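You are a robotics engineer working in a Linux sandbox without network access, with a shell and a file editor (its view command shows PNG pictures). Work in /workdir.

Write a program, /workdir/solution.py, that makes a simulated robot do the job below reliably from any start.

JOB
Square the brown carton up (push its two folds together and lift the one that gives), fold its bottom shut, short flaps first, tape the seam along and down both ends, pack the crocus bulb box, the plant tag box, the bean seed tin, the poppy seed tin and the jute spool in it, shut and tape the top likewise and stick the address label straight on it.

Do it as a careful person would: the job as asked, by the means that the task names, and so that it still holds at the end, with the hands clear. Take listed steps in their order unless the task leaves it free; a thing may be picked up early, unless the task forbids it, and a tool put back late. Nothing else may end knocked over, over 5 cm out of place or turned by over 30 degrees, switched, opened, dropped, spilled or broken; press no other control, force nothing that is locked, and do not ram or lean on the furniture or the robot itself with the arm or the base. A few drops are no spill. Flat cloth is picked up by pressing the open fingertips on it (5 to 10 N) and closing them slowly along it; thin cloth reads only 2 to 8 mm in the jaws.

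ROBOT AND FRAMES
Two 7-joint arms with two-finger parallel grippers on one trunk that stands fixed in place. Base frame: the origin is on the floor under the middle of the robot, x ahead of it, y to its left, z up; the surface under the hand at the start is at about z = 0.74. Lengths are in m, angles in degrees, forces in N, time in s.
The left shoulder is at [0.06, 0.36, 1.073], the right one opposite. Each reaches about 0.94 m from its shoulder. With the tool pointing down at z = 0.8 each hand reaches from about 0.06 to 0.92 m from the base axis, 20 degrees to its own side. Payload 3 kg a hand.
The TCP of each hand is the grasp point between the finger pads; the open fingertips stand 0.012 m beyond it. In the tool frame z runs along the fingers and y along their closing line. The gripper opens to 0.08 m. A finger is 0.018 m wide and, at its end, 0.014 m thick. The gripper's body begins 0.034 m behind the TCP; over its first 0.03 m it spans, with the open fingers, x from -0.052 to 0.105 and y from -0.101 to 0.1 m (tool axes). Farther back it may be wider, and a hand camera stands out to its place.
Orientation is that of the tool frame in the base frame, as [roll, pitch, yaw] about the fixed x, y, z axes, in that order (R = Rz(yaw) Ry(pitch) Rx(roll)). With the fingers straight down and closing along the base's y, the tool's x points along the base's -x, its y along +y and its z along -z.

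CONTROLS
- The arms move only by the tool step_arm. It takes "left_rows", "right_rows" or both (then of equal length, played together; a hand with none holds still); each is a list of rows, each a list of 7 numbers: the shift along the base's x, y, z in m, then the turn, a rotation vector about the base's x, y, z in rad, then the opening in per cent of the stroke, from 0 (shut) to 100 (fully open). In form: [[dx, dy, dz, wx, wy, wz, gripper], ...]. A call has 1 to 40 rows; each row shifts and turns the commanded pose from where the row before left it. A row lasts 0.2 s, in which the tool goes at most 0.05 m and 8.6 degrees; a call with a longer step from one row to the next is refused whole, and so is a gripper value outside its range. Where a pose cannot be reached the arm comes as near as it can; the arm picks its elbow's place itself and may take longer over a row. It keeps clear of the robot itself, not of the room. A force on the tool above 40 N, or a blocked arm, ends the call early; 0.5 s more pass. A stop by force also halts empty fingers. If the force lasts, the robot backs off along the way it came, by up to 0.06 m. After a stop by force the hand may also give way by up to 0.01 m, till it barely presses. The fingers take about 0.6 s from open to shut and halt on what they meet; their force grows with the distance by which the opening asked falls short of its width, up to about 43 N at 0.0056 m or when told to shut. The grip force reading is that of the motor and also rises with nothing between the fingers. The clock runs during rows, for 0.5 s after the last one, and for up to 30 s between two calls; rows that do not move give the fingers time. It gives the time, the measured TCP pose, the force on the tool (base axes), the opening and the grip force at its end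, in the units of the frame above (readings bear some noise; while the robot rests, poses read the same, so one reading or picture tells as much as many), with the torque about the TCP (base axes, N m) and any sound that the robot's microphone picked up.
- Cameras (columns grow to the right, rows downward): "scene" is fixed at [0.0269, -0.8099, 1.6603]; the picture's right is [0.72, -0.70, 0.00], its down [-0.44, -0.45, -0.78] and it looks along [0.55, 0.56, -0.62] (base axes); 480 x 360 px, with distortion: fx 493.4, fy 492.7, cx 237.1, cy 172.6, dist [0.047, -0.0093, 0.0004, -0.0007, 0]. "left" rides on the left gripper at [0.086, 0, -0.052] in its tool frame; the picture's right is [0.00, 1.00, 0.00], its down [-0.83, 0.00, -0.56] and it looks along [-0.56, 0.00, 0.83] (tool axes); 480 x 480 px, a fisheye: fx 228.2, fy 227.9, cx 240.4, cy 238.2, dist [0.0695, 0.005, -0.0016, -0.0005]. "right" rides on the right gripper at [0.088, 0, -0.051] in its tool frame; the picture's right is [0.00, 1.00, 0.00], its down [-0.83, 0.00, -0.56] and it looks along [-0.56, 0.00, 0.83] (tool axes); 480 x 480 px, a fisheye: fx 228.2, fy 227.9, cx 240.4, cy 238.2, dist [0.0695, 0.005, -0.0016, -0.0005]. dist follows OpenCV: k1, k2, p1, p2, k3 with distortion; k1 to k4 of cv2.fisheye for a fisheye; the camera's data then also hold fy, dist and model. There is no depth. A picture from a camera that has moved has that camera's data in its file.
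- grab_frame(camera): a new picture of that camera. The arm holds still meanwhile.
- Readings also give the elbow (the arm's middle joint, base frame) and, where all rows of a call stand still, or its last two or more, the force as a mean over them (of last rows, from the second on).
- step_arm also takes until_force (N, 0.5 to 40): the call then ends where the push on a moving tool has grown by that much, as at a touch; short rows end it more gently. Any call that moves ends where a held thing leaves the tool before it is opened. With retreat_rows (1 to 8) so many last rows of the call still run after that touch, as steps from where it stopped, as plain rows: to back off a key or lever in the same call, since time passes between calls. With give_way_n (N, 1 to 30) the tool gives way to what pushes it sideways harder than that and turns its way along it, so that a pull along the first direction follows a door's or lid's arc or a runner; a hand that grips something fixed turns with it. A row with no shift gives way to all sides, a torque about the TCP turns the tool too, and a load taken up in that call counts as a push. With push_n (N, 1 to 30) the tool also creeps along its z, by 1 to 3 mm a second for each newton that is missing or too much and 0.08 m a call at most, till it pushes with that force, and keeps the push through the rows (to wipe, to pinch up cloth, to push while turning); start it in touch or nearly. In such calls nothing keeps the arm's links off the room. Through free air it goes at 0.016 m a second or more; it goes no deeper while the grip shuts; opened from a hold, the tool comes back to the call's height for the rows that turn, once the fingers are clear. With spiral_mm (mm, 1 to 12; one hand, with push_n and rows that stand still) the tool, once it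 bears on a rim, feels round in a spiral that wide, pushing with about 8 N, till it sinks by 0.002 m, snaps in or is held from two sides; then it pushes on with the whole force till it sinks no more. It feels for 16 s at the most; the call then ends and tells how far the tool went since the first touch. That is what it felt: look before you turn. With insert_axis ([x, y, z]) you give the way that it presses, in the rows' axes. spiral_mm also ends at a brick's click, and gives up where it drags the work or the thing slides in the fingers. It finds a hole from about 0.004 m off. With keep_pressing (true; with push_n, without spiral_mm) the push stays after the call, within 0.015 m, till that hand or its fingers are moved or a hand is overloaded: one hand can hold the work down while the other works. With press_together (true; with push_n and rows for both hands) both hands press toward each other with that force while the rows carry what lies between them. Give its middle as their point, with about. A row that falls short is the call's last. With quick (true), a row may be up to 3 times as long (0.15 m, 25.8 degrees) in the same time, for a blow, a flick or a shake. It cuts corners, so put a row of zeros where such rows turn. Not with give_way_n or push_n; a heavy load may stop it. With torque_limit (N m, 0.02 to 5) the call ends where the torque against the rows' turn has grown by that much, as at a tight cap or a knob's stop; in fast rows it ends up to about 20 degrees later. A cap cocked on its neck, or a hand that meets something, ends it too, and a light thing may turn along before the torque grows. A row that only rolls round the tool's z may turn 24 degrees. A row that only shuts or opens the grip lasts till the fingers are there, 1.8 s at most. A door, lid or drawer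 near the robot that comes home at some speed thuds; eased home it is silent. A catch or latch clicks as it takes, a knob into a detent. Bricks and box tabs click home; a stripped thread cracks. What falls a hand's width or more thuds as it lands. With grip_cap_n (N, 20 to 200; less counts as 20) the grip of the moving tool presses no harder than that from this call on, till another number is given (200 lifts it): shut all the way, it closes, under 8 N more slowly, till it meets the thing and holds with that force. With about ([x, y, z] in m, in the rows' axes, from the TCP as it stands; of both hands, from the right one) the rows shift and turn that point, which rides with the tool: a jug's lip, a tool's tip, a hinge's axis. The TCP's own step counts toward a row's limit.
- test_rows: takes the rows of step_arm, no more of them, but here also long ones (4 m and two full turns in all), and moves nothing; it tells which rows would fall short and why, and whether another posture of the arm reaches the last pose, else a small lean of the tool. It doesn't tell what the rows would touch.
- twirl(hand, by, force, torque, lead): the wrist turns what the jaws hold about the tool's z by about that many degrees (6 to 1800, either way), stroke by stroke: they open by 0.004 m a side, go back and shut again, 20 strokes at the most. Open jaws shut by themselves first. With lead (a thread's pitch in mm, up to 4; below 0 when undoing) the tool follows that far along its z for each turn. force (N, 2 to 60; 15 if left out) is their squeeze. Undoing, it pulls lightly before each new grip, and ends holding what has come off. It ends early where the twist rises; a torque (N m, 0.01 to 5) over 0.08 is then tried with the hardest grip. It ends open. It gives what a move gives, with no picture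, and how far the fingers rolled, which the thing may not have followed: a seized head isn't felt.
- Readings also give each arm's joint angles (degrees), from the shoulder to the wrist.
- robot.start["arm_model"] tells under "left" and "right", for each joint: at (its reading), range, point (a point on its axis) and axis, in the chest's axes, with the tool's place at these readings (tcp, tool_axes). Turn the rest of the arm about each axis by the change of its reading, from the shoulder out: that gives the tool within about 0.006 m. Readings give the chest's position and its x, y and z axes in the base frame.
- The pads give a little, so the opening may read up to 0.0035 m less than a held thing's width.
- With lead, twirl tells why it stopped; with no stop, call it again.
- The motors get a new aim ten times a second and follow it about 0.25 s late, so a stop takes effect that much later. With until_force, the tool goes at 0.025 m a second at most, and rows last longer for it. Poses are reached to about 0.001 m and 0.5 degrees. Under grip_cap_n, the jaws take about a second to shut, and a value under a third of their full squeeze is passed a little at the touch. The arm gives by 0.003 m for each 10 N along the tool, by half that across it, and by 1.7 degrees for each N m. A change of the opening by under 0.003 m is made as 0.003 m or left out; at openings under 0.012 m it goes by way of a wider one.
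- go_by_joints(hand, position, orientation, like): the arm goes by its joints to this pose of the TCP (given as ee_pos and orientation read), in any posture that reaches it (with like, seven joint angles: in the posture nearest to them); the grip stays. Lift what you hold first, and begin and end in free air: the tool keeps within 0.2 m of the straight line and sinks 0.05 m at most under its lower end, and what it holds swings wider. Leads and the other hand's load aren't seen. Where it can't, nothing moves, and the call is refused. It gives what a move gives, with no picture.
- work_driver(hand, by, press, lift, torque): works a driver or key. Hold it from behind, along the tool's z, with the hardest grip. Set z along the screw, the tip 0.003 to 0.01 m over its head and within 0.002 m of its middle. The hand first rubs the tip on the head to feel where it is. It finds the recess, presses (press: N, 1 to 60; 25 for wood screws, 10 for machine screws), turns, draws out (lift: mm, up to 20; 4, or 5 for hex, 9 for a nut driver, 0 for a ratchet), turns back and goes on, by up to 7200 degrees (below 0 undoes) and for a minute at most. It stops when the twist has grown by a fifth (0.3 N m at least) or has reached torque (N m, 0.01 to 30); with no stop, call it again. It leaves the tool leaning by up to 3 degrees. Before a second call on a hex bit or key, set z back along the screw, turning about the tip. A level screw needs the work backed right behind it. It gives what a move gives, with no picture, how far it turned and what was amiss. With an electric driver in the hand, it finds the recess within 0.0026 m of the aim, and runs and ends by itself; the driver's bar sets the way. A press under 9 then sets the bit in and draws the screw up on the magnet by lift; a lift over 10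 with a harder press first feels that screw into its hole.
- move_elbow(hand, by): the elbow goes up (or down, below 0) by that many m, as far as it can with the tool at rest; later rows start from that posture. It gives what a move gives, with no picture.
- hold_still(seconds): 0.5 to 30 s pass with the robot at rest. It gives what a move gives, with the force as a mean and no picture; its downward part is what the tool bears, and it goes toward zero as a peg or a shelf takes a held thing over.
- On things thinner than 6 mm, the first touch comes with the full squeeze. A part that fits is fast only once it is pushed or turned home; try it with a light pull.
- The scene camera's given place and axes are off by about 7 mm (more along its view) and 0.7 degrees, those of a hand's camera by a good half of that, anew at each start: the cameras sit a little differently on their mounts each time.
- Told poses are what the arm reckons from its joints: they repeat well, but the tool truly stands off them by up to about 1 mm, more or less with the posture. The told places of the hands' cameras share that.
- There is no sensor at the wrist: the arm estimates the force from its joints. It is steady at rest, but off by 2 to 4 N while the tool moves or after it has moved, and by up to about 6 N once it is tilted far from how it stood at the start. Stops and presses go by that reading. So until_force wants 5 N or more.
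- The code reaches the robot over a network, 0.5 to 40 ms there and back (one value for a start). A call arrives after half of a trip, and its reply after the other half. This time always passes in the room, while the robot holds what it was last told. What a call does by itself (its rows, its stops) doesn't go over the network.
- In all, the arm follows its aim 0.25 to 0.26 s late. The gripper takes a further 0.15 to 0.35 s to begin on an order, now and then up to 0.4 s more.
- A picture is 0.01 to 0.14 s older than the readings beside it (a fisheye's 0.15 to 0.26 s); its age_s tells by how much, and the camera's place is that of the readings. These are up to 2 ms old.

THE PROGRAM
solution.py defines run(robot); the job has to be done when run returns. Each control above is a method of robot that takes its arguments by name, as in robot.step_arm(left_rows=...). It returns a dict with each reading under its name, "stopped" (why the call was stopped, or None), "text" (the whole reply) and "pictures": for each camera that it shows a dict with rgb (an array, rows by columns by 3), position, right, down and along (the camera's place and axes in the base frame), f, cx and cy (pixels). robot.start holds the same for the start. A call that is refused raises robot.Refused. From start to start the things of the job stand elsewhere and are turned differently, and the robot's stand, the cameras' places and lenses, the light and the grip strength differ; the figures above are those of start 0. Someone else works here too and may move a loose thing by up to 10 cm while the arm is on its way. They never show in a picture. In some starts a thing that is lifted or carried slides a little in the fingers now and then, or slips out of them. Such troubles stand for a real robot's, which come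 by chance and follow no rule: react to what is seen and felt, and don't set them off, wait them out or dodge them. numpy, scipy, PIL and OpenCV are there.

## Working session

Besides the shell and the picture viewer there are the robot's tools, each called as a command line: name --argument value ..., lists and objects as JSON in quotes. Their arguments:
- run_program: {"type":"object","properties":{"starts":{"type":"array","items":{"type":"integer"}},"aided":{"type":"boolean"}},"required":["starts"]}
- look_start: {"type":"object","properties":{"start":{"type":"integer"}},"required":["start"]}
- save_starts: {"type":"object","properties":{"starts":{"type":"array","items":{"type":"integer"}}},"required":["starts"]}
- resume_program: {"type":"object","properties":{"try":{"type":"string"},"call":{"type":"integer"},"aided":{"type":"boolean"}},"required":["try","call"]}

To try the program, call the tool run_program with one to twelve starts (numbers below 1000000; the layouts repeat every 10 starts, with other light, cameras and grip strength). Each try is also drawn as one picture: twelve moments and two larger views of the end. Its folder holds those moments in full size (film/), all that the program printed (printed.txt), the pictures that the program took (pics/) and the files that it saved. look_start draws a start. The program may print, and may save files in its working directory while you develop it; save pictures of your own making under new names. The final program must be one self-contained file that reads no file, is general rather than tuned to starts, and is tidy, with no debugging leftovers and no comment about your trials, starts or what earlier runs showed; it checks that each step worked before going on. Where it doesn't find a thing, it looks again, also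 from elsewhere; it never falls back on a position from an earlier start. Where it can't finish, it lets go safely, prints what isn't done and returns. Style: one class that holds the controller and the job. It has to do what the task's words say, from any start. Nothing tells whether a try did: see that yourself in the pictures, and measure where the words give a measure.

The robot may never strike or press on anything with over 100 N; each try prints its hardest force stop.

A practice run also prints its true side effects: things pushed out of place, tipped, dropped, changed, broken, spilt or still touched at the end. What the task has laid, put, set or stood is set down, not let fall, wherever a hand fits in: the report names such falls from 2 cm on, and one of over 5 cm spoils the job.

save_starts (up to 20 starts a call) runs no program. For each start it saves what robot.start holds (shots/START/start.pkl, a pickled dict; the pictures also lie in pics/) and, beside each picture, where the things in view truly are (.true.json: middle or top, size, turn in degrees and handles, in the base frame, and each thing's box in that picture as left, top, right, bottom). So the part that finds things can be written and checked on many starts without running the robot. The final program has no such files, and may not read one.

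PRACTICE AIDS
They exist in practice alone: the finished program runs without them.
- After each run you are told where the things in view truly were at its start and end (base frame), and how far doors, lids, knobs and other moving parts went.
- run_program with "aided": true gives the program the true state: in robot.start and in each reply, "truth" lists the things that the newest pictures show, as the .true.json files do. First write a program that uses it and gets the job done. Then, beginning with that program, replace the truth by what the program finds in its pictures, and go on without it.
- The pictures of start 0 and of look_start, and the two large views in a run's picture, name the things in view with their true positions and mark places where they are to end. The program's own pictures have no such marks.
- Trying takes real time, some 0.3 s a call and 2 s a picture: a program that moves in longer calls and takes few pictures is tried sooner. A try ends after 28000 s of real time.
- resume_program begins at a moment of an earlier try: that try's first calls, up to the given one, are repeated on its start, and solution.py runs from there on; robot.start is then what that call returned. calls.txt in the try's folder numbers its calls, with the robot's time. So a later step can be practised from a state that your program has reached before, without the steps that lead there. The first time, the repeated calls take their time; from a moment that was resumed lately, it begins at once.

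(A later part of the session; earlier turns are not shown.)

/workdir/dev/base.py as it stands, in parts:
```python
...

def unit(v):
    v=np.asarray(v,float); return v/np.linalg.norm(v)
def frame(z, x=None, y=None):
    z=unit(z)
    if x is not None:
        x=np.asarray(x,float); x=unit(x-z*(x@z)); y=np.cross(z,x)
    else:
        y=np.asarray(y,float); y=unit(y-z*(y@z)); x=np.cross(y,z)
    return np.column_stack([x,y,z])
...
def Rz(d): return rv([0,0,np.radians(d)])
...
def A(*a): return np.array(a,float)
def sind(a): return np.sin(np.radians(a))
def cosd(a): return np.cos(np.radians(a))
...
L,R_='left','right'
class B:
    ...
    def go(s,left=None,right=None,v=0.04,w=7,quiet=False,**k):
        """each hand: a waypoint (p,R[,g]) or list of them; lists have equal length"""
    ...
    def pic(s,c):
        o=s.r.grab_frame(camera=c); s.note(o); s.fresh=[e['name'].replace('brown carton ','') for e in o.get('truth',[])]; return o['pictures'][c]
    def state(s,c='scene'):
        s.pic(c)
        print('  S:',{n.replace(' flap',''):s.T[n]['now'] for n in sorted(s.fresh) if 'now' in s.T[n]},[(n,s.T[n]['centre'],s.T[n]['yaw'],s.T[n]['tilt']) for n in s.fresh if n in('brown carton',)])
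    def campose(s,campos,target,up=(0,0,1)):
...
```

run_program --starts '[6]' --aided true

```text
start 6: the program ran to its end; ended at 16 s after 25 calls; force stops 0; side effects: none; picture: runs/007_start6/film.png
truly, at the start (base frame, m): brown carton middle [0.626, -0.173, 0.742], turned -84.0 degrees; crocus bulb box middle [0.869, -0.008, 0.76], turned -49.0 degrees; brown carton inside top [0.582, -0.178, 0.818], turned -84.0 degrees; plant tag box middle [0.745, 0.189, 0.752], turned 18.0 degrees; bean seed tin middle [0.597, 0.163, 0.756], turned 68.0 degrees; poppy seed tin middle [0.841, 0.138, 0.754], turned 164.0 degrees; jute spool middle [0.836, -0.171, 0.76], turned 46.0 degrees; address label middle [0.922, -0.396, 0.815], turned -90.0 degrees; brown carton back bottom flap middle [0.554, -0.332, 0.751], turned to 0.0 degrees (shut 90.0, open 0.0); brown carton front bottom flap middle [0.538, -0.183, 0.742], turned to 0.0 degrees (shut 90.0, open 0.0); brown carton left bottom flap middle [0.538, -0.147, 0.748], turned to 0.0 degrees (shut 90.0, open 0.0); brown carton back wall middle [0.642, -0.322, 0.751], turned to 178.0 degrees (shut 90.0, open 0.0); brown carton left top flap middle [0.707, -0.129, 0.748], turned to 0.0 degrees (shut 90.0, open 0.0); brown carton left wall middle [0.622, -0.138, 0.748], turned to 2.0 degrees (shut 90.0, open 0.0); brown carton right wall middle [0.646, -0.357, 0.744], turned to 2.0 degrees (shut 90.0, open 0.0); brown carton front top flap middle [0.714, -0.163, 0.742], turned to 0.0 degrees (shut 90.0, open 0.0)
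truly, at the end (base frame, m): brown carton middle [0.625, -0.164, 0.742], turned -84.0 degrees; crocus bulb box middle [0.869, -0.008, 0.76], turned -49.0 degrees; brown carton inside top [0.58, -0.169, 0.818], turned -84.0 degrees; plant tag box middle [0.745, 0.189, 0.752], turned 18.0 degrees; poppy seed tin middle [0.841, 0.138, 0.754], turned 164.0 degrees; jute spool middle [0.836, -0.171, 0.76], turned 46.0 degrees; address label middle [0.922, -0.396, 0.815], turned -90.0 degrees; brown carton left wall middle [0.621, -0.13, 0.748], turned to 2.0 degrees (shut 90.0, open 0.0); brown carton right wall middle [0.645, -0.349, 0.744], turned to 2.0 degrees (shut 90.0, open 0.0); brown carton left top flap middle [0.705, -0.12, 0.748], turned to 0.0 degrees (shut 90.0, open 0.0); brown carton left bottom flap middle [0.536, -0.139, 0.748], turned to 0.0 degrees (shut 90.0, open 0.0); brown carton back wall middle [0.641, -0.313, 0.751], turned to 178.0 degrees (shut 90.0, open 0.0); brown carton right top flap middle [0.729, -0.339, 0.744], turned to -0.0 degrees (shut 90.0, open 0.0); brown carton right bottom flap middle [0.56, -0.358, 0.744], turned to -0.0 degrees (shut 90.0, open 0.0); brown carton front top flap middle [0.713, -0.155, 0.742], turned to 0.0 degrees (shut 90.0, open 0.0); brown carton front bottom flap middle [0.536, -0.174, 0.742], turned to 0.0 degrees (shut 90.0, open 0.0)
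truly, parts that move: brown carton back bottom flap turns from 90 (shut) to 0 (open) degrees: 0 at the start, 0 to 0 on the way, 0 at the end; brown carton front bottom flap turns from 90 (shut) to 0 (open) degrees: 0 at the start, 0 to 0 on the way, 0 at the end; brown carton left bottom flap turns from 90 (shut) to 0 (open) degrees: 0 at the start, 0 to 0 on the way, 0 at the end; brown carton back wall turns from 90 (shut) to 0 (open) degrees: 178 at the start, 178 to 178 on the way, 178 at the end; brown carton left top flap turns from 90 (shut) to 0 (open) degrees: 0 at the start, 0 to 0 on the way, 0 at the end; brown carton left wall turns from 90 (shut) to 0 (open) degrees: 2 at the start, 2 to 2 on the way, 2 at the end; brown carton right wall turns from 90 (shut) to 0 (open) degrees: 2 at the start, 2 to 2 on the way, 2 at the end; brown carton front top flap turns from 90 (shut) to 0 (open) degrees: 0 at the start, 0 to 0 on the way, 0 at the end
: 2.0} [('brown carton', [0.626, -0.17, 0.742], -84.0, 0)]
r t 9.6 [ 0.654  -0.4361  0.7533] e [ 0.4 -0.6 -0.7] 0.3 F [-0.5, -0.8, 0.6] w 0.0559 [-6, 39, -2, 114, 2, 27, -105]
  S: {'back bottom': 0.0, 'back top': 0.0, 'back wall': 178.0, 'left bottom': 0.0, 'left top': 0.0, 'left wall': 2.0, 'right bottom': -0.0, 'right top': -0.0, 'right wall': 2.0} [('brown carton', [0.625, -0.169, 0.742], -84.0, 0)]
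r t 10.4 [ 0.6537 -0.4334  0.7534] e [ 0.3  0.1 -0.6] 0.3 F [0.1, 0.4, 0.5] w 0.0559 [-6, 39, -2, 114, 2, 27, -104]
  S: {'back bottom': 0.0, 'back top': 0.0, 'back wall': 178.0, 'left bottom': 0.0, 'left top': 0.0, 'left wall': 2.0, 'right bottom': -0.0, 'right top': -0.0, 'right wall': 2.0} [('brown carton', [0.625, -0.166, 0.742], -84.0, 0)]
r t 11.2 [ 0.6534 -0.4318  0.7534] e [ 0.2 -0.3 -0.6] 0.3 F [-0.1, 0.2, 0.6] w 0.0559 [-5, 39, -1, 114, 2, 27, -104]
  S: {'back bottom': 0.0, 'back wall': 178.0, 'front top': 0.0, 'left bottom': 0.0, 'left top': 0.0, 'left wall': 2.0, 'right bottom': -0.0, 'right top': -0.0, 'right wall': 2.0} [('brown carton', [0.625, -0.165, 0.742], -84.0, 0)]
r t 12.3 [ 0.6531 -0.4319  0.7631] e [-0.1 -0.4 -0.9] 0.3 F [0.2, 1.3, -0.1] w 0.0559 [-5, 38, -1, 115, 2, 28, -104]
  S: {'back bottom': 0.0, 'back wall': 178.0, 'front top': 0.0, 'left bottom': 0.0, 'left top': 0.0, 'left wall': 2.0, 'right bottom': -0.0, 'right top': -0.0, 'right wall': 2.0} [('brown carton', [0.625, -0.164, 0.742], -84.0, 0)]
r t 13.5 [ 0.6538 -0.4315  0.7734] e [ 0.6 -0.  -0.6] 0.3 F [0.3, 1.4, 0.8] w 0.0559 [-4, 36, -3, 115, 3, 29, -105]
  S: {'back wall': 178.0, 'front bottom': 0.0, 'front top': 0.0, 'left bottom': 0.0, 'left top': 0.0, 'left wall': 2.0, 'right bottom': -0.0, 'right top': -0.0, 'right wall': 2.0} [('brown carton', [0.625, -0.164, 0.742], -84.0, 0)]
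r t 14.7 [ 0.6539 -0.4318  0.7831] e [ 0.7 -0.3 -0.9] 0.3 F [0.8, 1.0, 0.4] w 0.0559 [-4, 35, -3, 115, 3, 30, -105]
  S: {'back wall': 178.0, 'front bottom': 0.0, 'front top': 0.0, 'left bottom': 0.0, 'left top': 0.0, 'left wall': 2.0, 'right bottom': -0.0, 'right top': -0.0, 'right wall': 2.0} [('brown carton', [0.625, -0.164, 0.742], -84.0, 0)]
r t 15.8 [ 0.6535 -0.4319  0.7928] e [ 0.3 -0.4 -1.2] 0.3 F [-0.3, 1.2, 1.0] w 0.0559 [-4, 34, -3, 116, 3, 31, -105]
  S: {'back wall': 178.0, 'front bottom': 0.0, 'front top': 0.0, 'left bottom': 0.0, 'left top': 0.0, 'left wall': 2.0, 'right bottom': -0.0, 'right top': -0.0, 'right wall': 2.0} [('brown carton', [0.625, -0.164, 0.742], -84.0, 0)]
```

```bash
cd /workdir; head -12 runs/007*/printed.txt | cut -c1-250; python3 dev/vis.py last 4 0.8 0:12
```

```text
l t 6.5 [ 0.6124 -0.0467  0.756 ] e [-0.4  0.5 -0.5] 0.2 F [1.1, 0.7, 3.7] w 0.0559 [14, 51, 22, 100, 75, 21, 52]
r t 6.5 [ 0.6546 -0.444   0.7533] e [ 0.2 -0.6 -0.7] 0.3 F [-0.5, 1.0, 0.5] w 0.0559 [-6, 40, -2, 113, 2, 27, -105]
r t 7.3 [ 0.6552 -0.4416  0.7533] e [ 1.  -0.2 -0.7] 0.3 F [-0.5, 0.8, 0.6] w 0.0559 [-6, 40, -2, 113, 2, 27, -105]
  S: {'back bottom': 0.0, 'back top': 0.0, 'back wall': 178.0, 'left bottom': 0.0, 'left top': 0.0, 'left wall': 2.0, 'right bottom': -0.0, 'right top': -0.0, 'right wall': 2.0} [('brown carton', [0.626, -0.173, 0.742], -84.0, 0)]
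r t 8.1 [ 0.6544 -0.4401  0.7533] e [ 0.4 -0.7 -0.7] 0.3 F [-0.2, 0.5, 0.6] w 0.0559 [-6, 39, -2, 114, 2, 27, -105]
  S: {'back bottom': 0.0, 'back top': 0.0, 'back wall': 178.0, 'left bottom': 0.0, 'left top': 0.0, 'left wall': 2.0, 'right bottom': -0.0, 'right top': -0.0, 'right wall': 2.0} [('brown carton', [0.626, -0.173, 0.742], -84.0, 0)]
r t 8.9 [ 0.6545 -0.4378  0.7533] e [ 0.7 -0.3 -0.7] 0.3 F [-0.5, 0.2, 1.2] w 0.0559 [-6, 39, -2, 114, 2, 27, -105]
  S: {'back bottom': 0.0, 'back top': 0.0, 'back wall': 178.0, 'left bottom': 0.0, 'left top': 0.0, 'left wall': 2.0, 'right bottom': -0.0, 'right top': -0.0, 'right wall': 2.0} [('brown carton', [0.626, -0.17, 0.742], -84.0, 0)]
r t 9.6 [ 0.654  -0.4361  0.7533] e [ 0.4 -0.6 -0.7] 0.3 F [-0.5, -0.8, 0.6] w 0.0559 [-6, 39, -2, 114, 2, 27, -105]
  S: {'back bottom': 0.0, 'back top': 0.0, 'back wall': 178.0, 'left bottom': 0.0, 'left top': 0.0, 'left wall': 2.0, 'right bottom': -0.0, 'right top': -0.0, 'right wall': 2.0} [('brown carton', [0.625, -0.169, 0.742], -84.0, 0)]
r t 10.4 [ 0.6537 -0.4334  0.7534] e [ 0.3  0.1 -0.6] 0.3 F [0.1, 0.4, 0.5] w 0.0559 [-6, 39, -2, 114, 2, 27, -104]
  S: {'back bottom': 0.0, 'back top': 0.0, 'back wall': 178.0, 'left bottom': 0.0, 'left top': 0.0, 'left wall': 2.0, 'right bottom': -0.0, 'right top': -0.0, 'right wall': 2.0} [('brown carton', [0.625, -0.166, 0.742], -84.0, 0)]
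/workdir/runs/007_start6 ['005_left', '006_right', '008_left', '010_left', '012_left', '014_left', '017_left', '019_left', '021_left', '023_left', '025_left', '028_left']
```

View /workdir/v/m.png

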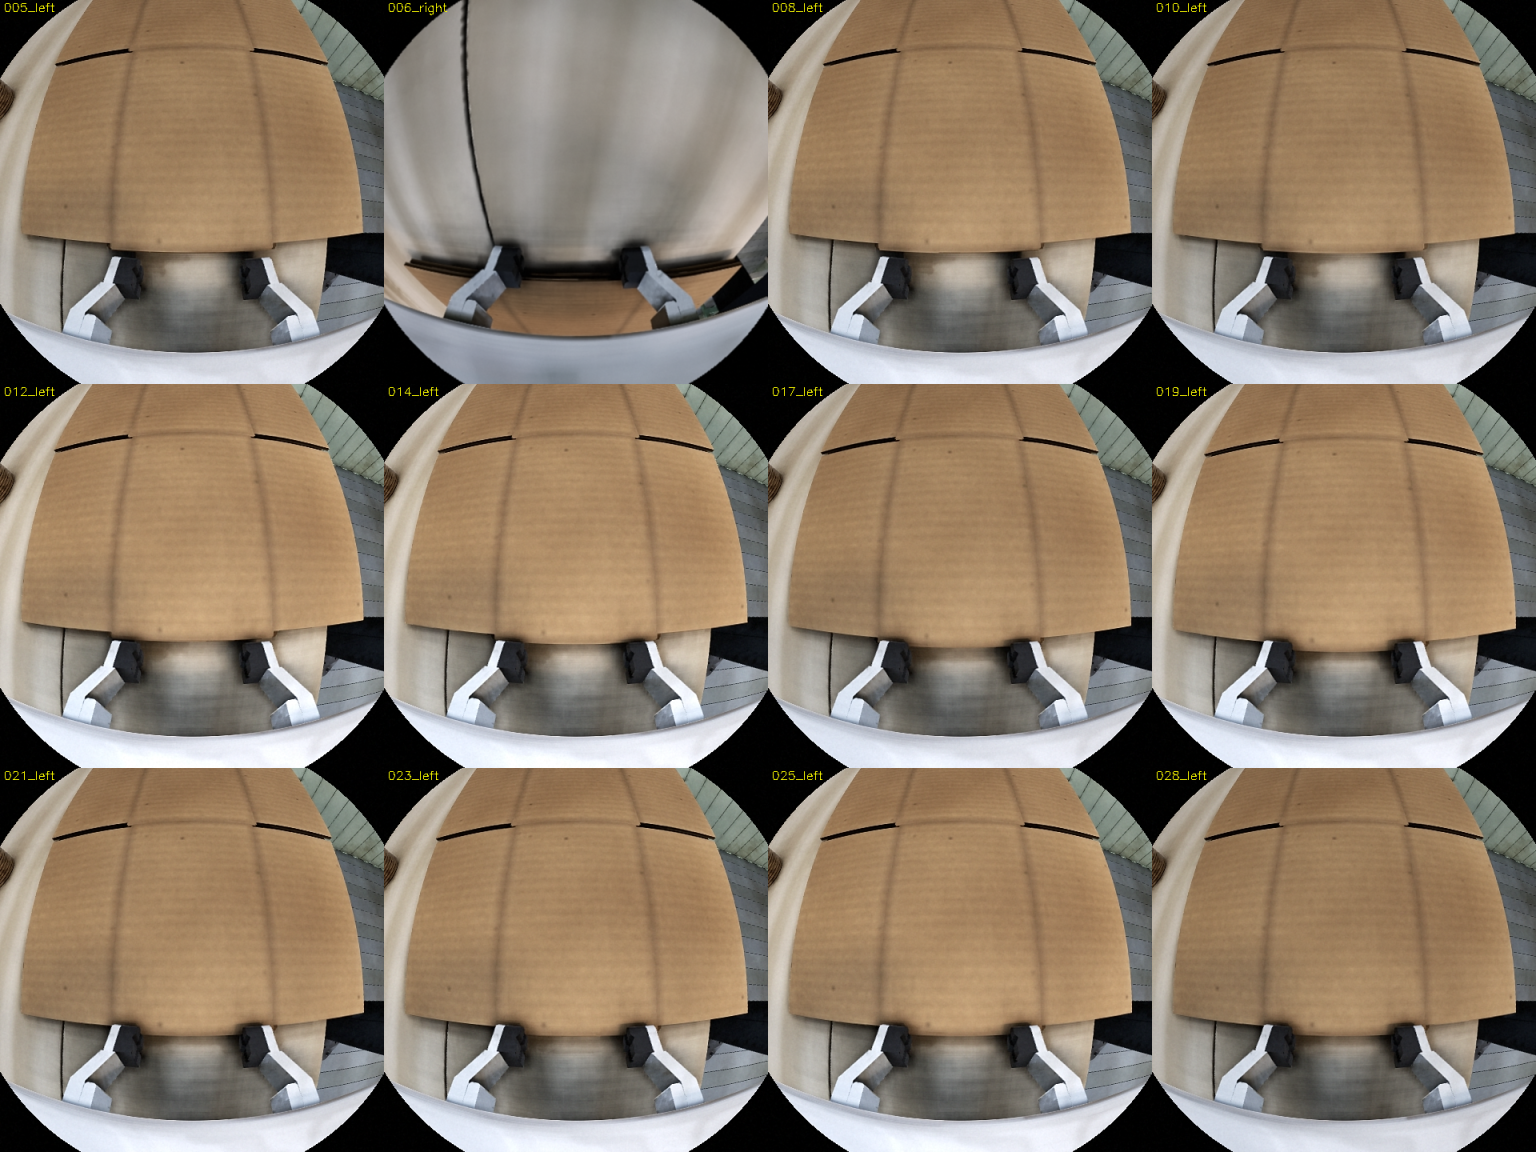

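```bash
cd /workdir; python3 - <<'EOF'
s=open('dev/base.py').read()
s=s.replace("def unit(v):","""import builtins
def print(*a,**k):
    with open('log.txt','a') as f: builtins.print(*a,file=f,**k)
def unit(v):""",1)
s=s.replace("""{n.replace(' flap',''):s.T[n]['now'] for n in sorted(s.fresh) if 'now' in s.T[n]},[(n,s.T[n]['centre'],s.T[n]['yaw'],s.T[n]['tilt']) for n in s.fresh if n in('brown carton',)])""",
"""' '.join('%s=%d'%(''.join(x[0] for x in n.replace(' flap','').split()),s.T[n]['now']) for n in sorted(s.fresh) if 'now' in s.T[n]),[(n[:6],s.T[n]['centre'],s.T[n]['yaw'],s.T[n]['tilt']) for n in s.fresh if n in('brown carton','green tape gun')])""")
open('dev/base.py','w').write(s)
EOF
cat > dev/e1.py <<'EOF'
def run(robot):
    b=B(robot)
    C=A(0.626,-0.173,0.74); Q=Rz(-84+90); w=Q[:,0]; u=-Q[:,1]; up=A(0,0,1)
    RL=frame(u*sind(45)-up*cosd(45),x=u+up)
    RR=frame(-up,x=u)
    tipL=C-u*(0.11+0.010)+up*0.008
    pL=tipL-RL[:,2]*0.012
    def arc(th,d=0): return C+u*(0.11+0.15*cosd(th)+0.009+d)+up*(max(0.002,0.15*sind(th)-0.008)+0.012)
    b.go(left=(pL+up*0.1-u*0.005,RL,70),right=(arc(2,0.008)+up*0.1,RR,70),quiet=True)
    b.go(left=(pL-u*0.005,RL,70),right=(arc(2,0.008),RR,70),v=0.02,quiet=True)
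    b.go(left=(pL+u*0.012,RL),right=(arc(2,0.0),RR),v=0.002)
    for i in range(1,5):
        b.go(right=(arc(2,-0.002*i),RR),v=0.004)
        b.state('left')
    for th in (10,20,30):
        b.go(right=(arc(th,-0.006),RR),v=0.004)
        b.state('left')
    b.go(right=[(arc(t,0.008),RR) for t in range(30,1,-4)],v=0.01); b.state('left')
EOF
cat dev/base.py dev/e1.py > solution.py
```

```text
(no output)
```

run_program --starts '[6]' --aided true

```text
start 6: the program ran to its end; ended at 20 s after 19 calls; force stops 0; side effects: seed carton left is still touched; picture: runs/008_start6/film.png
truly, at the start (base frame, m): brown carton middle [0.626, -0.173, 0.742], turned -84.0 degrees; crocus bulb box middle [0.869, -0.008, 0.76], turned -49.0 degrees; brown carton inside top [0.582, -0.178, 0.818], turned -84.0 degrees; plant tag box middle [0.745, 0.189, 0.752], turned 18.0 degrees; bean seed tin middle [0.597, 0.163, 0.756], turned 68.0 degrees; poppy seed tin middle [0.841, 0.138, 0.754], turned 164.0 degrees; jute spool middle [0.836, -0.171, 0.76], turned 46.0 degrees; address label middle [0.922, -0.396, 0.815], turned -90.0 degrees; brown carton back bottom flap middle [0.554, -0.332, 0.751], turned to 0.0 degrees (shut 90.0, open 0.0); brown carton front bottom flap middle [0.538, -0.183, 0.742], turned to 0.0 degrees (shut 90.0, open 0.0); brown carton left bottom flap middle [0.538, -0.147, 0.748], turned to 0.0 degrees (shut 90.0, open 0.0); brown carton back wall middle [0.642, -0.322, 0.751], turned to 178.0 degrees (shut 90.0, open 0.0); brown carton left top flap middle [0.707, -0.129, 0.748], turned to 0.0 degrees (shut 90.0, open 0.0); brown carton left wall middle [0.622, -0.138, 0.748], turned to 2.0 degrees (shut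 90.0, open 0.0); brown carton right wall middle [0.646, -0.357, 0.744], turned to 2.0 degrees (shut 90.0, open 0.0); brown carton front top flap middle [0.714, -0.163, 0.742], turned to 0.0 degrees (shut 90.0, open 0.0)
truly, at the end (base frame, m): crocus bulb box middle [0.869, -0.008, 0.76], turned -49.0 degrees; brown carton inside top [0.582, -0.176, 0.818], turned -84.0 degrees; plant tag box middle [0.745, 0.189, 0.752], turned 18.0 degrees; bean seed tin middle [0.597, 0.163, 0.756], turned 68.0 degrees; poppy seed tin middle [0.841, 0.138, 0.754], turned 164.0 degrees; jute spool middle [0.836, -0.171, 0.76], turned 46.0 degrees; address label middle [0.922, -0.396, 0.815], turned -90.0 degrees; brown carton left wall middle [0.623, -0.137, 0.748], turned to 2.0 degrees (shut 90.0, open 0.0); brown carton right wall middle [0.646, -0.356, 0.744], turned to 2.0 degrees (shut 90.0, open 0.0); brown carton left bottom flap middle [0.539, -0.145, 0.748], turned to 0.0 degrees (shut 90.0, open 0.0); brown carton left top flap middle [0.708, -0.128, 0.748], turned to 0.0 degrees (shut 90.0, open 0.0); brown carton right top flap middle [0.73, -0.347, 0.744], turned to 0.1 degrees (shut 90.0, open 0.0); brown carton right bottom flap middle [0.561, -0.364, 0.744], turned to 0.1 degrees (shut 90.0, open 0.0); brown carton back wall middle [0.642, -0.321, 0.751], turned to 178.0 degrees (shut 90.0, open 0.0); brown carton front bottom flap middle [0.538, -0.181, 0.742], turned to -0.0 degrees (shut 90.0, open 0.0); brown carton front top flap middle [0.715, -0.163, 0.742], turned to 0.0 degrees (shut 90.0, open 0.0)
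truly, parts that move: brown carton back bottom flap turns from 90 (shut) to 0 (open) degrees: 0 at the start, 0 to 0.2 on the way, 0.2 at the end; brown carton front bottom flap turns from 90 (shut) to 0 (open) degrees: 0 at the start, 0 to 0 on the way, -0 at the end; brown carton left bottom flap turns from 90 (shut) to 0 (open) degrees: 0 at the start, 0 to 0 on the way, 0 at the end; brown carton back wall turns from 90 (shut) to 0 (open) degrees: 178 at the start, 178 to 178 on the way, 178 at the end; brown carton left top flap turns from 90 (shut) to 0 (open) degrees: 0 at the start, 0 to 0 on the way, 0 at the end; brown carton left wall turns from 90 (shut) to 0 (open) degrees: 2 at the start, 2 to 2 on the way, 2 at the end; brown carton right wall turns from 90 (shut) to 0 (open) degrees: 2 at the start, 2 to 2 on the way, 2 at the end; brown carton front top flap turns from 90 (shut) to 0 (open) degrees: 0 at the start, 0 to 0 on the way, 0 at the end
```

```bash
cd /workdir; ls runs/008*; cat runs/008*/log.txt | cut -c1-200
```

```text
calls.txt
film
film.png
log.txt
pics
printed.txt
solution.py
l t 7.4 [ 0.613  -0.0564  0.7564] e [-0.8  0.8 -0.1] 0.2 F [1.7, 0.8, 3.1] w 0.0559 [15, 51, 22, 99, 74, 21, 53]
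r t 7.4 [ 0.6547 -0.4408  0.7533] e [ 0.6 -0.4 -0.7] 0.3 F [-0.4, 0.3, -0.2] w 0.0559 [-6, 39, -2, 114, 2, 27, -105]
r t 8.1 [ 0.6548 -0.4398  0.7532] e [ 0.9 -1.4 -0.8] 0.3 F [0.2, -2.3, -0.6] w 0.0559 [-6, 39, -2, 114, 2, 27, -105]
  S: bt=0 bw=178 fb=0 ft=0 lb=0 lt=0 lw=2 rw=2 [('brown ', [0.626, -0.173, 0.742], -84.0, 0)]
r t 8.9 [ 0.6543 -0.4391  0.7536] e [ 0.6 -2.6 -0.4] 0.4 F [0.4, -5.4, -0.6] w 0.0559 [-6, 39, -2, 114, 2, 27, -104]
  S: bt=0 bw=178 fb=0 ft=0 lb=0 lt=0 lw=2 rw=2 [('brown ', [0.627, -0.172, 0.742], -84.0, 0)]
r t 9.7 [ 0.6549 -0.4383  0.7536] e [ 1.4 -3.8 -0.4] 0.4 F [0.6, -6.8, -0.6] w 0.0559 [-6, 39, -2, 114, 2, 27, -104]
  S: bt=0 bw=178 fb=0 ft=0 lb=0 lt=0 lw=2 rw=2 [('brown ', [0.627, -0.171, 0.742], -84.0, 0)]
r t 10.4 [ 0.6546 -0.4372  0.7538] e [ 1.3 -4.7 -0.2] 0.5 F [1.2, -8.5, -0.2] w 0.0559 [-6, 39, -2, 114, 2, 27, -104]
  S: bt=0 bw=178 fb=0 ft=0 lb=0 lt=0 lw=2 rw=2 [('brown ', [0.627, -0.17, 0.742], -84.0, 0)]
r t 12.0 [ 0.6541 -0.4363  0.7698] e [ 0.8 -4.  -0.2] 0.4 F [0.5, -6.9, 0.7] w 0.0559 [-6, 37, -2, 115, 1, 28, -104]
  S: bt=0 bw=178 fb=0 ft=0 lb=0 lt=0 lw=2 rw=2 [('brown ', [0.627, -0.169, 0.746], -84.0, 2)]
r t 14.0 [ 0.654  -0.4327  0.7963] e [ 1.5 -7.1  1. ] 0.6 F [1.7, -11.4, 1.9] w 0.0559 [-4, 34, -3, 116, 2, 31, -104]
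  S: bb=0 bt=0 bw=178 fb=0 ft=0 lb=0 lt=0 lw=2 rw=2 []
r t 15.9 [ 0.6526 -0.4249  0.8215] e [  1.2 -10.3   2.5] 0.9 F [2.0, -19.1, 5.0] w 0.0559 [-3, 30, -3, 117, 2, 33, -102]
  S: bb=0 bt=0 bw=178 fb=0 ft=0 lb=0 lt=0 lw=2 rw=2 []
r t 19.5 [ 0.6552 -0.4481  0.754 ] e [0.3 0.3 0. ] 0.1 F [-1.8, 0.9, 1.3] w 0.0559 [-6, 40, -2, 113, 2, 27, -106]
  S: bb=0 bt=0 bw=178 fb=0 ft=0 lb=0 lt=0 lw=2 rw=2 []
```

```bash
cd /workdir; cat > dev/e1.py <<'EOF'
def run(robot):
    b=B(robot)
    C=A(0.626,-0.173,0.74); Q=Rz(-84+90); w=Q[:,0]; u=-Q[:,1]; up=A(0,0,1)
    RL=frame(-up,x=u)
    RL=frame(-up,x=-u)
    RR=frame(-up,x=u)
    pL=C-u*(0.11+0.009)+up*0.0135
    def arc(th,d=0): return C+u*(0.11+0.15*cosd(th)+0.009+d)+up*(max(0.002,0.15*sind(th)-0.008)+0.012)
    b.go(left=(pL+up*0.1-u*0.005,RL,70),right=(arc(2,0.008)+up*0.1,RR,70),quiet=True)
    b.go(left=(pL-u*0.005,RL,70),right=(arc(2,0.008),RR,70),v=0.02,quiet=True)
    for i in range(0,8):
        o=b.go(left=(pL+u*0.0025*i,RL),right=(arc(2,-0.0025*i),RR),v=0.002)
        b.state('scene')
        if o['stopped']: break
    b.pic(L); b.pic(R_)
EOF
cat dev/base.py dev/e1.py > solution.py
```

```text
(no output)
```

run_program --starts '[6]' --aided true

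```text
start 6: the program ran to its end; ended at 13 s after 20 calls; force stops 0; side effects: seed carton is still touched; seed carton right is still touched; seed carton back is still touched; seed carton left is still touched; picture: runs/009_start6/film.png
truly, at the start (base frame, m): brown carton middle [0.626, -0.173, 0.742], turned -84.0 degrees; crocus bulb box middle [0.869, -0.008, 0.76], turned -49.0 degrees; brown carton inside top [0.582, -0.178, 0.818], turned -84.0 degrees; plant tag box middle [0.745, 0.189, 0.752], turned 18.0 degrees; bean seed tin middle [0.597, 0.163, 0.756], turned 68.0 degrees; poppy seed tin middle [0.841, 0.138, 0.754], turned 164.0 degrees; jute spool middle [0.836, -0.171, 0.76], turned 46.0 degrees; address label middle [0.922, -0.396, 0.815], turned -90.0 degrees; brown carton back bottom flap middle [0.554, -0.332, 0.751], turned to 0.0 degrees (shut 90.0, open 0.0); brown carton front bottom flap middle [0.538, -0.183, 0.742], turned to 0.0 degrees (shut 90.0, open 0.0); brown carton left bottom flap middle [0.538, -0.147, 0.748], turned to 0.0 degrees (shut 90.0, open 0.0); brown carton back wall middle [0.642, -0.322, 0.751], turned to 178.0 degrees (shut 90.0, open 0.0); brown carton left top flap middle [0.707, -0.129, 0.748], turned to 0.0 degrees (shut 90.0, open 0.0); brown carton left wall middle [0.622, -0.138, 0.748], turned to 2.0 degrees (shut 90.0, open 0.0); brown carton right wall middle [0.646, -0.357, 0.744], turned to 2.0 degrees (shut 90.0, open 0.0); brown carton front top flap middle [0.714, -0.163, 0.742], turned to 0.0 degrees (shut 90.0, open 0.0)
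truly, at the end (base frame, m): brown carton middle [0.628, -0.174, 0.742], turned -85.0 degrees; crocus bulb box middle [0.869, -0.008, 0.76], turned -49.0 degrees; poppy seed tin middle [0.841, 0.138, 0.754], turned 164.0 degrees; jute spool middle [0.836, -0.171, 0.76], turned 46.0 degrees; address label middle [0.922, -0.396, 0.815], turned -90.0 degrees; brown carton left wall middle [0.625, -0.139, 0.75], turned to 3.0 degrees (shut 90.0, open 0.0); brown carton right wall middle [0.646, -0.358, 0.746], turned to 3.0 degrees (shut 90.0, open 0.0); brown carton left top flap middle [0.71, -0.131, 0.75], turned to 0.0 degrees (shut 90.0, open 0.0); brown carton back wall middle [0.643, -0.323, 0.753], turned to 177.0 degrees (shut 90.0, open 0.0); brown carton right top flap middle [0.73, -0.35, 0.746], turned to -0.0 degrees (shut 90.0, open 0.0); brown carton left bottom flap middle [0.541, -0.147, 0.75], turned to 0.0 degrees (shut 90.0, open 0.0); brown carton right bottom flap middle [0.561, -0.366, 0.746], turned to -0.0 degrees (shut 90.0, open 0.0); brown carton back top flap middle [0.731, -0.315, 0.753], turned to 0.0 degrees (shut 90.0, open 0.0); brown carton front top flap middle [0.717, -0.166, 0.742], turned to 0.0 degrees (shut 90.0, open 0.0); brown carton back bottom flap middle [0.554, -0.332, 0.753], turned to 0.0 degrees (shut 90.0, open 0.0); brown carton front bottom flap middle [0.54, -0.182, 0.742], turned to 0.0 degrees (shut 90.0, open 0.0)
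truly, parts that move: brown carton back bottom flap turns from 90 (shut) to 0 (open) degrees: 0 at the start, 0 to 0 on the way, 0 at the end; brown carton front bottom flap turns from 90 (shut) to 0 (open) degrees: 0 at the start, 0 to 0 on the way, 0 at the end; brown carton left bottom flap turns from 90 (shut) to 0 (open) degrees: 0 at the start, 0 to 0 on the way, 0 at the end; brown carton back wall turns from 90 (shut) to 0 (open) degrees: 178 at the start, 177 to 178 on the way, 177 at the end; brown carton left top flap turns from 90 (shut) to 0 (open) degrees: 0 at the start, 0 to 0 on the way, 0 at the end; brown carton left wall turns from 90 (shut) to 0 (open) degrees: 2 at the start, 2 to 3 on the way, 3 at the end; brown carton right wall turns from 90 (shut) to 0 (open) degrees: 2 at the start, 2 to 3 on the way, 3 at the end; brown carton front top flap turns from 90 (shut) to 0 (open) degrees: 0 at the start, 0 to 0 on the way, 0 at the end
```

```bash
cd /workdir; cat runs/009*/log.txt | cut -c1-200
```

```text
l t 6.5 [ 0.614  -0.055   0.7533] e [ 0.4 -0.3 -0.2] 0.1 F [0.4, 1.8, 2.0] w 0.0561 [23, 53, 16, 89, -19, 41, -36]
r t 6.5 [ 0.6548 -0.4406  0.754 ] e [ 0.7 -0.2 -0. ] 0.2 F [-0.9, 0.0, 0.1] w 0.0559 [-6, 39, -2, 114, 2, 27, -105]
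  S: bb=0 bt=0 bw=178 fb=0 ft=0 lb=0 lt=0 lw=2 [('brown ', [0.626, -0.173, 0.742], -84.0, 0)]
l t 7.4 [ 0.6144 -0.0553  0.7532] e [ 0.6  1.8 -0.3] 0.1 F [-0.7, 7.5, 2.3] w 0.0561 [24, 53, 15, 89, -19, 41, -36]
r t 7.4 [ 0.6545 -0.4406  0.7541] e [ 0.7 -2.7  0.1] 0.4 F [-0.3, -5.9, -0.3] w 0.0559 [-6, 39, -2, 114, 2, 27, -104]
  S: bb=0 bt=0 bw=178 fb=0 ft=0 lb=0 lt=0 lw=2 [('brown ', [0.626, -0.173, 0.742], -84.0, 0)]
l t 8.4 [ 0.615  -0.0552  0.7532] e [ 0.9  4.4 -0.3] 0.3 F [-1.3, 11.3, 3.3] w 0.0561 [24, 53, 15, 89, -19, 41, -36]
r t 8.4 [ 0.6543 -0.4407  0.7545] e [ 0.7 -5.2  0.5] 0.5 F [0.4, -9.7, -0.7] w 0.0559 [-6, 39, -2, 114, 2, 27, -104]
  S: bb=0 bt=0 bw=178 fb=0 ft=0 lb=0 lt=0 lw=2 [('brown ', [0.626, -0.173, 0.742], -84.0, 0)]
l t 9.3 [ 0.6158 -0.0553  0.7534] e [ 1.5  6.8 -0.1] 0.5 F [-2.0, 16.3, 4.3] w 0.0561 [24, 53, 15, 88, -19, 42, -36]
r t 9.3 [ 0.6547 -0.4408  0.7547] e [ 1.4 -7.8  0.7] 0.6 F [1.0, -15.6, -0.6] w 0.0559 [-6, 39, -2, 114, 1, 27, -104]
  S: bb=0 bt=0 bw=178 fb=0 ft=0 lb=0 lt=0 lw=2 [('brown ', [0.627, -0.173, 0.742], -84.0, 0)]
l t 10.3 [ 0.6162 -0.0554  0.7534] e [ 1.6  9.2 -0.1] 0.8 F [-3.1, 22.3, 6.2] w 0.0561 [24, 53, 15, 88, -19, 42, -36]
r t 10.3 [ 0.6542 -0.4409  0.7546] e [  1.1 -10.4   0.6] 0.7 F [1.4, -19.5, -0.4] w 0.0559 [-6, 39, -2, 114, 1, 27, -104]
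  S: bb=0 bt=0 bw=177 fb=0 ft=0 lb=0 lt=0 lw=2 [('brown ', [0.627, -0.174, 0.742], -84.0, 0)]
l t 11.3 [ 0.6163 -0.0559  0.7535] e [ 1.4 11.2 -0. ] 1.0 F [-4.6, 27.5, 8.2] w 0.0561 [24, 53, 15, 88, -19, 42, -36]
r t 11.3 [ 0.6545 -0.4409  0.7554] e [  1.7 -12.9   1.4] 0.8 F [1.7, -25.2, -0.2] w 0.0559 [-6, 39, -2, 114, 1, 27, -104]
  S: bb=0 bt=0 bw=177 fb=0 ft=0 lb=0 lt=0 lw=2 [('brown ', [0.627, -0.174, 0.742], -84.0, 0)]
l t 12.2 [ 0.6172 -0.056   0.7535] e [ 2.1 13.6 -0. ] 1.1 F [-5.0, 31.7, 8.3] w 0.0561 [24, 54, 15, 87, -19, 42, -36]
r t 12.2 [ 0.6544 -0.441   0.756 ] e [  1.9 -15.5   2. ] 1.0 F [2.7, -30.6, 0.6] w 0.0559 [-5, 39, -2, 114, 1, 27, -104]
  S: bb=0 bt=0 bw=177 fb=0 ft=0 lb=0 lt=0 lw=2 [('brown ', [0.628, -0.174, 0.742], -84.0, 0)]
l t 13.2 [ 0.6178 -0.0563  0.7534] e [ 2.4 15.8 -0.1] 1.4 F [-7.1, 37.0, 10.4] w 0.0561 [24, 54, 15, 87, -19, 43, -36]
r t 13.2 [ 0.6544 -0.4413  0.7565] e [  2.1 -18.3   2.5] 1.2 F [2.8, -34.9, 0.6] w 0.0559 [-5, 39, -2, 114, 1, 27, -103]
  S: bb=0 bt=0 bw=177 fb=0 ft=0 lb=0 lt=0 lw=3 [('brown ', [0.628, -0.174, 0.742], -85.0, 0)]
```

```bash
cd /workdir; cat > dev/e1.py <<'EOF'
def run(robot):
    b=B(robot)
    C=A(0.626,-0.173,0.74); Q=Rz(-84+90); w=Q[:,0]; u=-Q[:,1]; up=A(0,0,1)
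    RL=frame(-up,x=-u)
    RR=frame(-up,x=u)
    pL=C-u*(0.11+0.009)+up*0.0145
    def arc(th,d=0): return C+u*(0.11+0.15*cosd(th)+0.009+d)+up*(max(0.002,0.15*sind(th)-0.004)+0.012)
    b.go(left=(pL+up*0.1-u*0.005,RL,70),right=(arc(2,0.008)+up*0.1,RR,70),quiet=True)
    b.go(left=(pL-u*0.005,RL,70),right=(arc(2,0.008),RR,70),v=0.02,quiet=True)
    o=b.go(left=(pL+u*0.0125,RL),right=(arc(2,-0.0125),RR),v=0.003)
    for th in (4,6,8,11,15):
        b.go(right=(arc(th,-0.0125),RR),v=0.003)
        b.state()
    b.go(left=(pL,RL),right=(arc(25,-0.003),RR),v=0.003);b.state()
    b.go(right=(arc(35,-0.002),RR),v=0.005);b.state()
    b.go(right=[(arc(t,0.008),RR) for t in range(34,1,-4)],v=0.01); b.state()
EOF
cat dev/base.py dev/e1.py > solution.py
```

```text
(no output)
```

run_program --starts '[6]' --aided true

```text
start 6: the program ran to its end; ended at 20 s after 19 calls; force stops 0; side effects: none; picture: runs/010_start6/film.png
truly, at the start (base frame, m): brown carton middle [0.626, -0.173, 0.742], turned -84.0 degrees; crocus bulb box middle [0.869, -0.008, 0.76], turned -49.0 degrees; brown carton inside top [0.582, -0.178, 0.818], turned -84.0 degrees; plant tag box middle [0.745, 0.189, 0.752], turned 18.0 degrees; bean seed tin middle [0.597, 0.163, 0.756], turned 68.0 degrees; poppy seed tin middle [0.841, 0.138, 0.754], turned 164.0 degrees; jute spool middle [0.836, -0.171, 0.76], turned 46.0 degrees; address label middle [0.922, -0.396, 0.815], turned -90.0 degrees; brown carton back bottom flap middle [0.554, -0.332, 0.751], turned to 0.0 degrees (shut 90.0, open 0.0); brown carton front bottom flap middle [0.538, -0.183, 0.742], turned to 0.0 degrees (shut 90.0, open 0.0); brown carton left bottom flap middle [0.538, -0.147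, 0.748], turned to 0.0 degrees (shut 90.0, open 0.0); brown carton back wall middle [0.642, -0.322, 0.751], turned to 178.0 degrees (shut 90.0, open 0.0); brown carton left top flap middle [0.707, -0.129, 0.748], turned to 0.0 degrees (shut 90.0, open 0.0); brown carton left wall middle [0.622, -0.138, 0.748], turned to 2.0 degrees (shut 90.0, open 0.0); brown carton right wall middle [0.646, -0.357, 0.744], turned to 2.0 degrees (shut 90.0, open 0.0); brown carton front top flap middle [0.714, -0.163, 0.742], turned to 0.0 degrees (shut 90.0, open 0.0)
truly, at the end (base frame, m): brown carton middle [0.627, -0.175, 0.742], turned -84.0 degrees; crocus bulb box middle [0.869, -0.008, 0.76], turned -49.0 degrees; brown carton inside top [0.583, -0.179, 0.819], turned -84.0 degrees; plant tag box middle [0.745, 0.189, 0.752], turned 18.0 degrees; bean seed tin middle [0.597, 0.163, 0.756], turned 68.0 degrees; poppy seed tin middle [0.841, 0.138, 0.754], turned 164.0 degrees; jute spool middle [0.836, -0.171, 0.76], turned 46.0 degrees; address label middle [0.922, -0.396, 0.815], turned -90.0 degrees; brown carton left wall middle [0.623, -0.139, 0.756], turned to 7.6 degrees (shut 90.0, open 0.0); brown carton right wall middle [0.646, -0.358, 0.752], turned to 7.6 degrees (shut 90.0, open 0.0); brown carton left top flap middle [0.708, -0.13, 0.756], turned to 0.0 degrees (shut 90.0, open 0.0); brown carton left bottom flap middle [0.539, -0.148, 0.756], turned to 0.0 degrees (shut 90.0, open 0.0); brown carton right top flap middle [0.731, -0.349, 0.752], turned to -0.0 degrees (shut 90.0, open 0.0); brown carton right bottom flap middle [0.562, -0.367, 0.752], turned to -0.0 degrees (shut 90.0, open 0.0); brown carton back wall middle [0.642, -0.322, 0.765], turned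 to 172.4 degrees (shut 90.0, open 0.0); brown carton front top flap middle [0.715, -0.165, 0.742], turned to 0.0 degrees (shut 90.0, open 0.0)
truly, parts that move: brown carton back bottom flap turns from 90 (shut) to 0 (open) degrees: 0 at the start, 0 to 0 on the way, -0 at the end; brown carton front bottom flap turns from 90 (shut) to 0 (open) degrees: 0 at the start, 0 to 0 on the way, -0 at the end; brown carton left bottom flap turns from 90 (shut) to 0 (open) degrees: 0 at the start, 0 to 0 on the way, 0 at the end; brown carton back wall turns from 90 (shut) to 0 (open) degrees: 178 at the start, 145.3 to 178 on the way, 172.4 at the end; brown carton left top flap turns from 90 (shut) to 0 (open) degrees: 0 at the start, 0 to 0 on the way, 0 at the end; brown carton left wall turns from 90 (shut) to 0 (open) degrees: 2 at the start, 2 to 34.7 on the way, 7.6 at the end; brown carton right wall turns from 90 (shut) to 0 (open) degrees: 2 at the start, 2 to 7.6 on the way, 7.6 at the end; brown carton front top flap turns from 90 (shut) to 0 (open) degrees: 0 at the start, 0 to 0 on the way, 0 at the end
```

```bash
cd /workdir; cat runs/010*/log.txt | cut -c1-200
```

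```text
l t 6.9 [ 0.6168 -0.0564  0.754 ] e [ 1.9 10.7 -0.5] 1.0 F [-4.8, 24.9, 6.4] w 0.0561 [24, 54, 15, 87, -19, 42, -37]
r t 6.9 [ 0.6543 -0.4416  0.7558] e [  1.5 -13.6   1.8] 0.7 F [2.7, -24.0, 0.1] w 0.0559 [-6, 39, -2, 114, 2, 27, -104]
r t 7.8 [ 0.6542 -0.4413  0.7604] e [  1.4 -13.6   1.9] 0.8 F [2.3, -24.1, 0.6] w 0.0559 [-6, 38, -2, 114, 2, 28, -104]
  S: bb=0 bt=0 bw=175 fb=0 ft=0 lb=0 lt=0 lw=4 [('brown ', [0.628, -0.174, 0.742], -84.0, 0)]
r t 8.8 [ 0.6545 -0.4407  0.7658] e [  1.8 -13.4   2.1] 0.8 F [3.2, -24.7, 1.9] w 0.0559 [-6, 38, -2, 114, 1, 28, -104]
  S: bb=0 bt=0 bw=173 fb=0 ft=0 lb=0 lt=0 lw=6 [('brown ', [0.628, -0.174, 0.742], -84.0, 0)]
r t 9.8 [ 0.6544 -0.44    0.7716] e [  1.7 -13.4   2.7] 0.8 F [2.9, -25.9, 1.9] w 0.0559 [-6, 37, -2, 114, 1, 28, -104]
  S: bb=0 bt=0 bw=171 ft=0 lb=0 lt=0 lw=8 rb=0 [('brown ', [0.628, -0.174, 0.742], -84.0, 0)]
r t 10.9 [ 0.6545 -0.4385  0.7796] e [  2.  -13.1   3. ] 0.7 F [2.7, -24.4, 4.0] w 0.0559 [-6, 36, -2, 115, 1, 29, -104]
  S: bb=0 bt=0 bw=167 ft=0 lb=0 lt=0 lw=12 rb=0 [('brown ', [0.629, -0.174, 0.742], -84.0, 0)]
r t 12.3 [ 0.6544 -0.4355  0.7908] e [  2.1 -12.5   4. ] 0.6 F [2.8, -22.5, 4.6] w 0.0559 [-4, 34, -3, 116, 3, 30, -105]
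  S: bb=0 bt=0 bw=161 ft=0 lb=0 lt=0 lw=18 rb=0 [('brown ', [0.629, -0.175, 0.742], -84.0, 0)]
l t 14.7 [ 0.6151 -0.0534  0.7539] e [ 1.5  1.3 -0.6] 0.2 F [-1.0, 5.8, 1.5] w 0.0561 [23, 53, 16, 89, -19, 41, -37]
r t 14.7 [ 0.6531 -0.426   0.8121] e [ 0.8 -2.4  0.7] 0.1 F [1.3, -3.9, 1.1] w 0.0559 [-3, 31, -3, 117, 3, 32, -104]
  S: bb=0 bw=154 fb=0 ft=0 lb=0 lt=0 lw=25 rb=0 [('brown ', [0.627, -0.172, 0.743], -84.0, 1)]
r t 16.4 [ 0.6526 -0.4146  0.8342] e [ 1.5 -3.   0.2] 0.1 F [0.1, -3.4, 1.2] w 0.0559 [-2, 28, -3, 117, 2, 34, -103]
  S: bb=0 bw=145 fb=0 ft=0 lb=0 lt=0 lw=34 rb=0 [('brown ', [0.627, -0.173, 0.743], -84.0, 1)]
r t 20.4 [ 0.6562 -0.4485  0.7538] e [ 1.3 -0.1 -0.2] 0.1 F [-0.3, 1.7, 1.2] w 0.0559 [-6, 40, -2, 113, 3, 28, -106]
  S: bt=0 bw=172 fb=0 ft=0 lb=0 lt=0 lw=7 rb=0 [('brown ', [0.627, -0.175, 0.742], -84.0, 0)]
```

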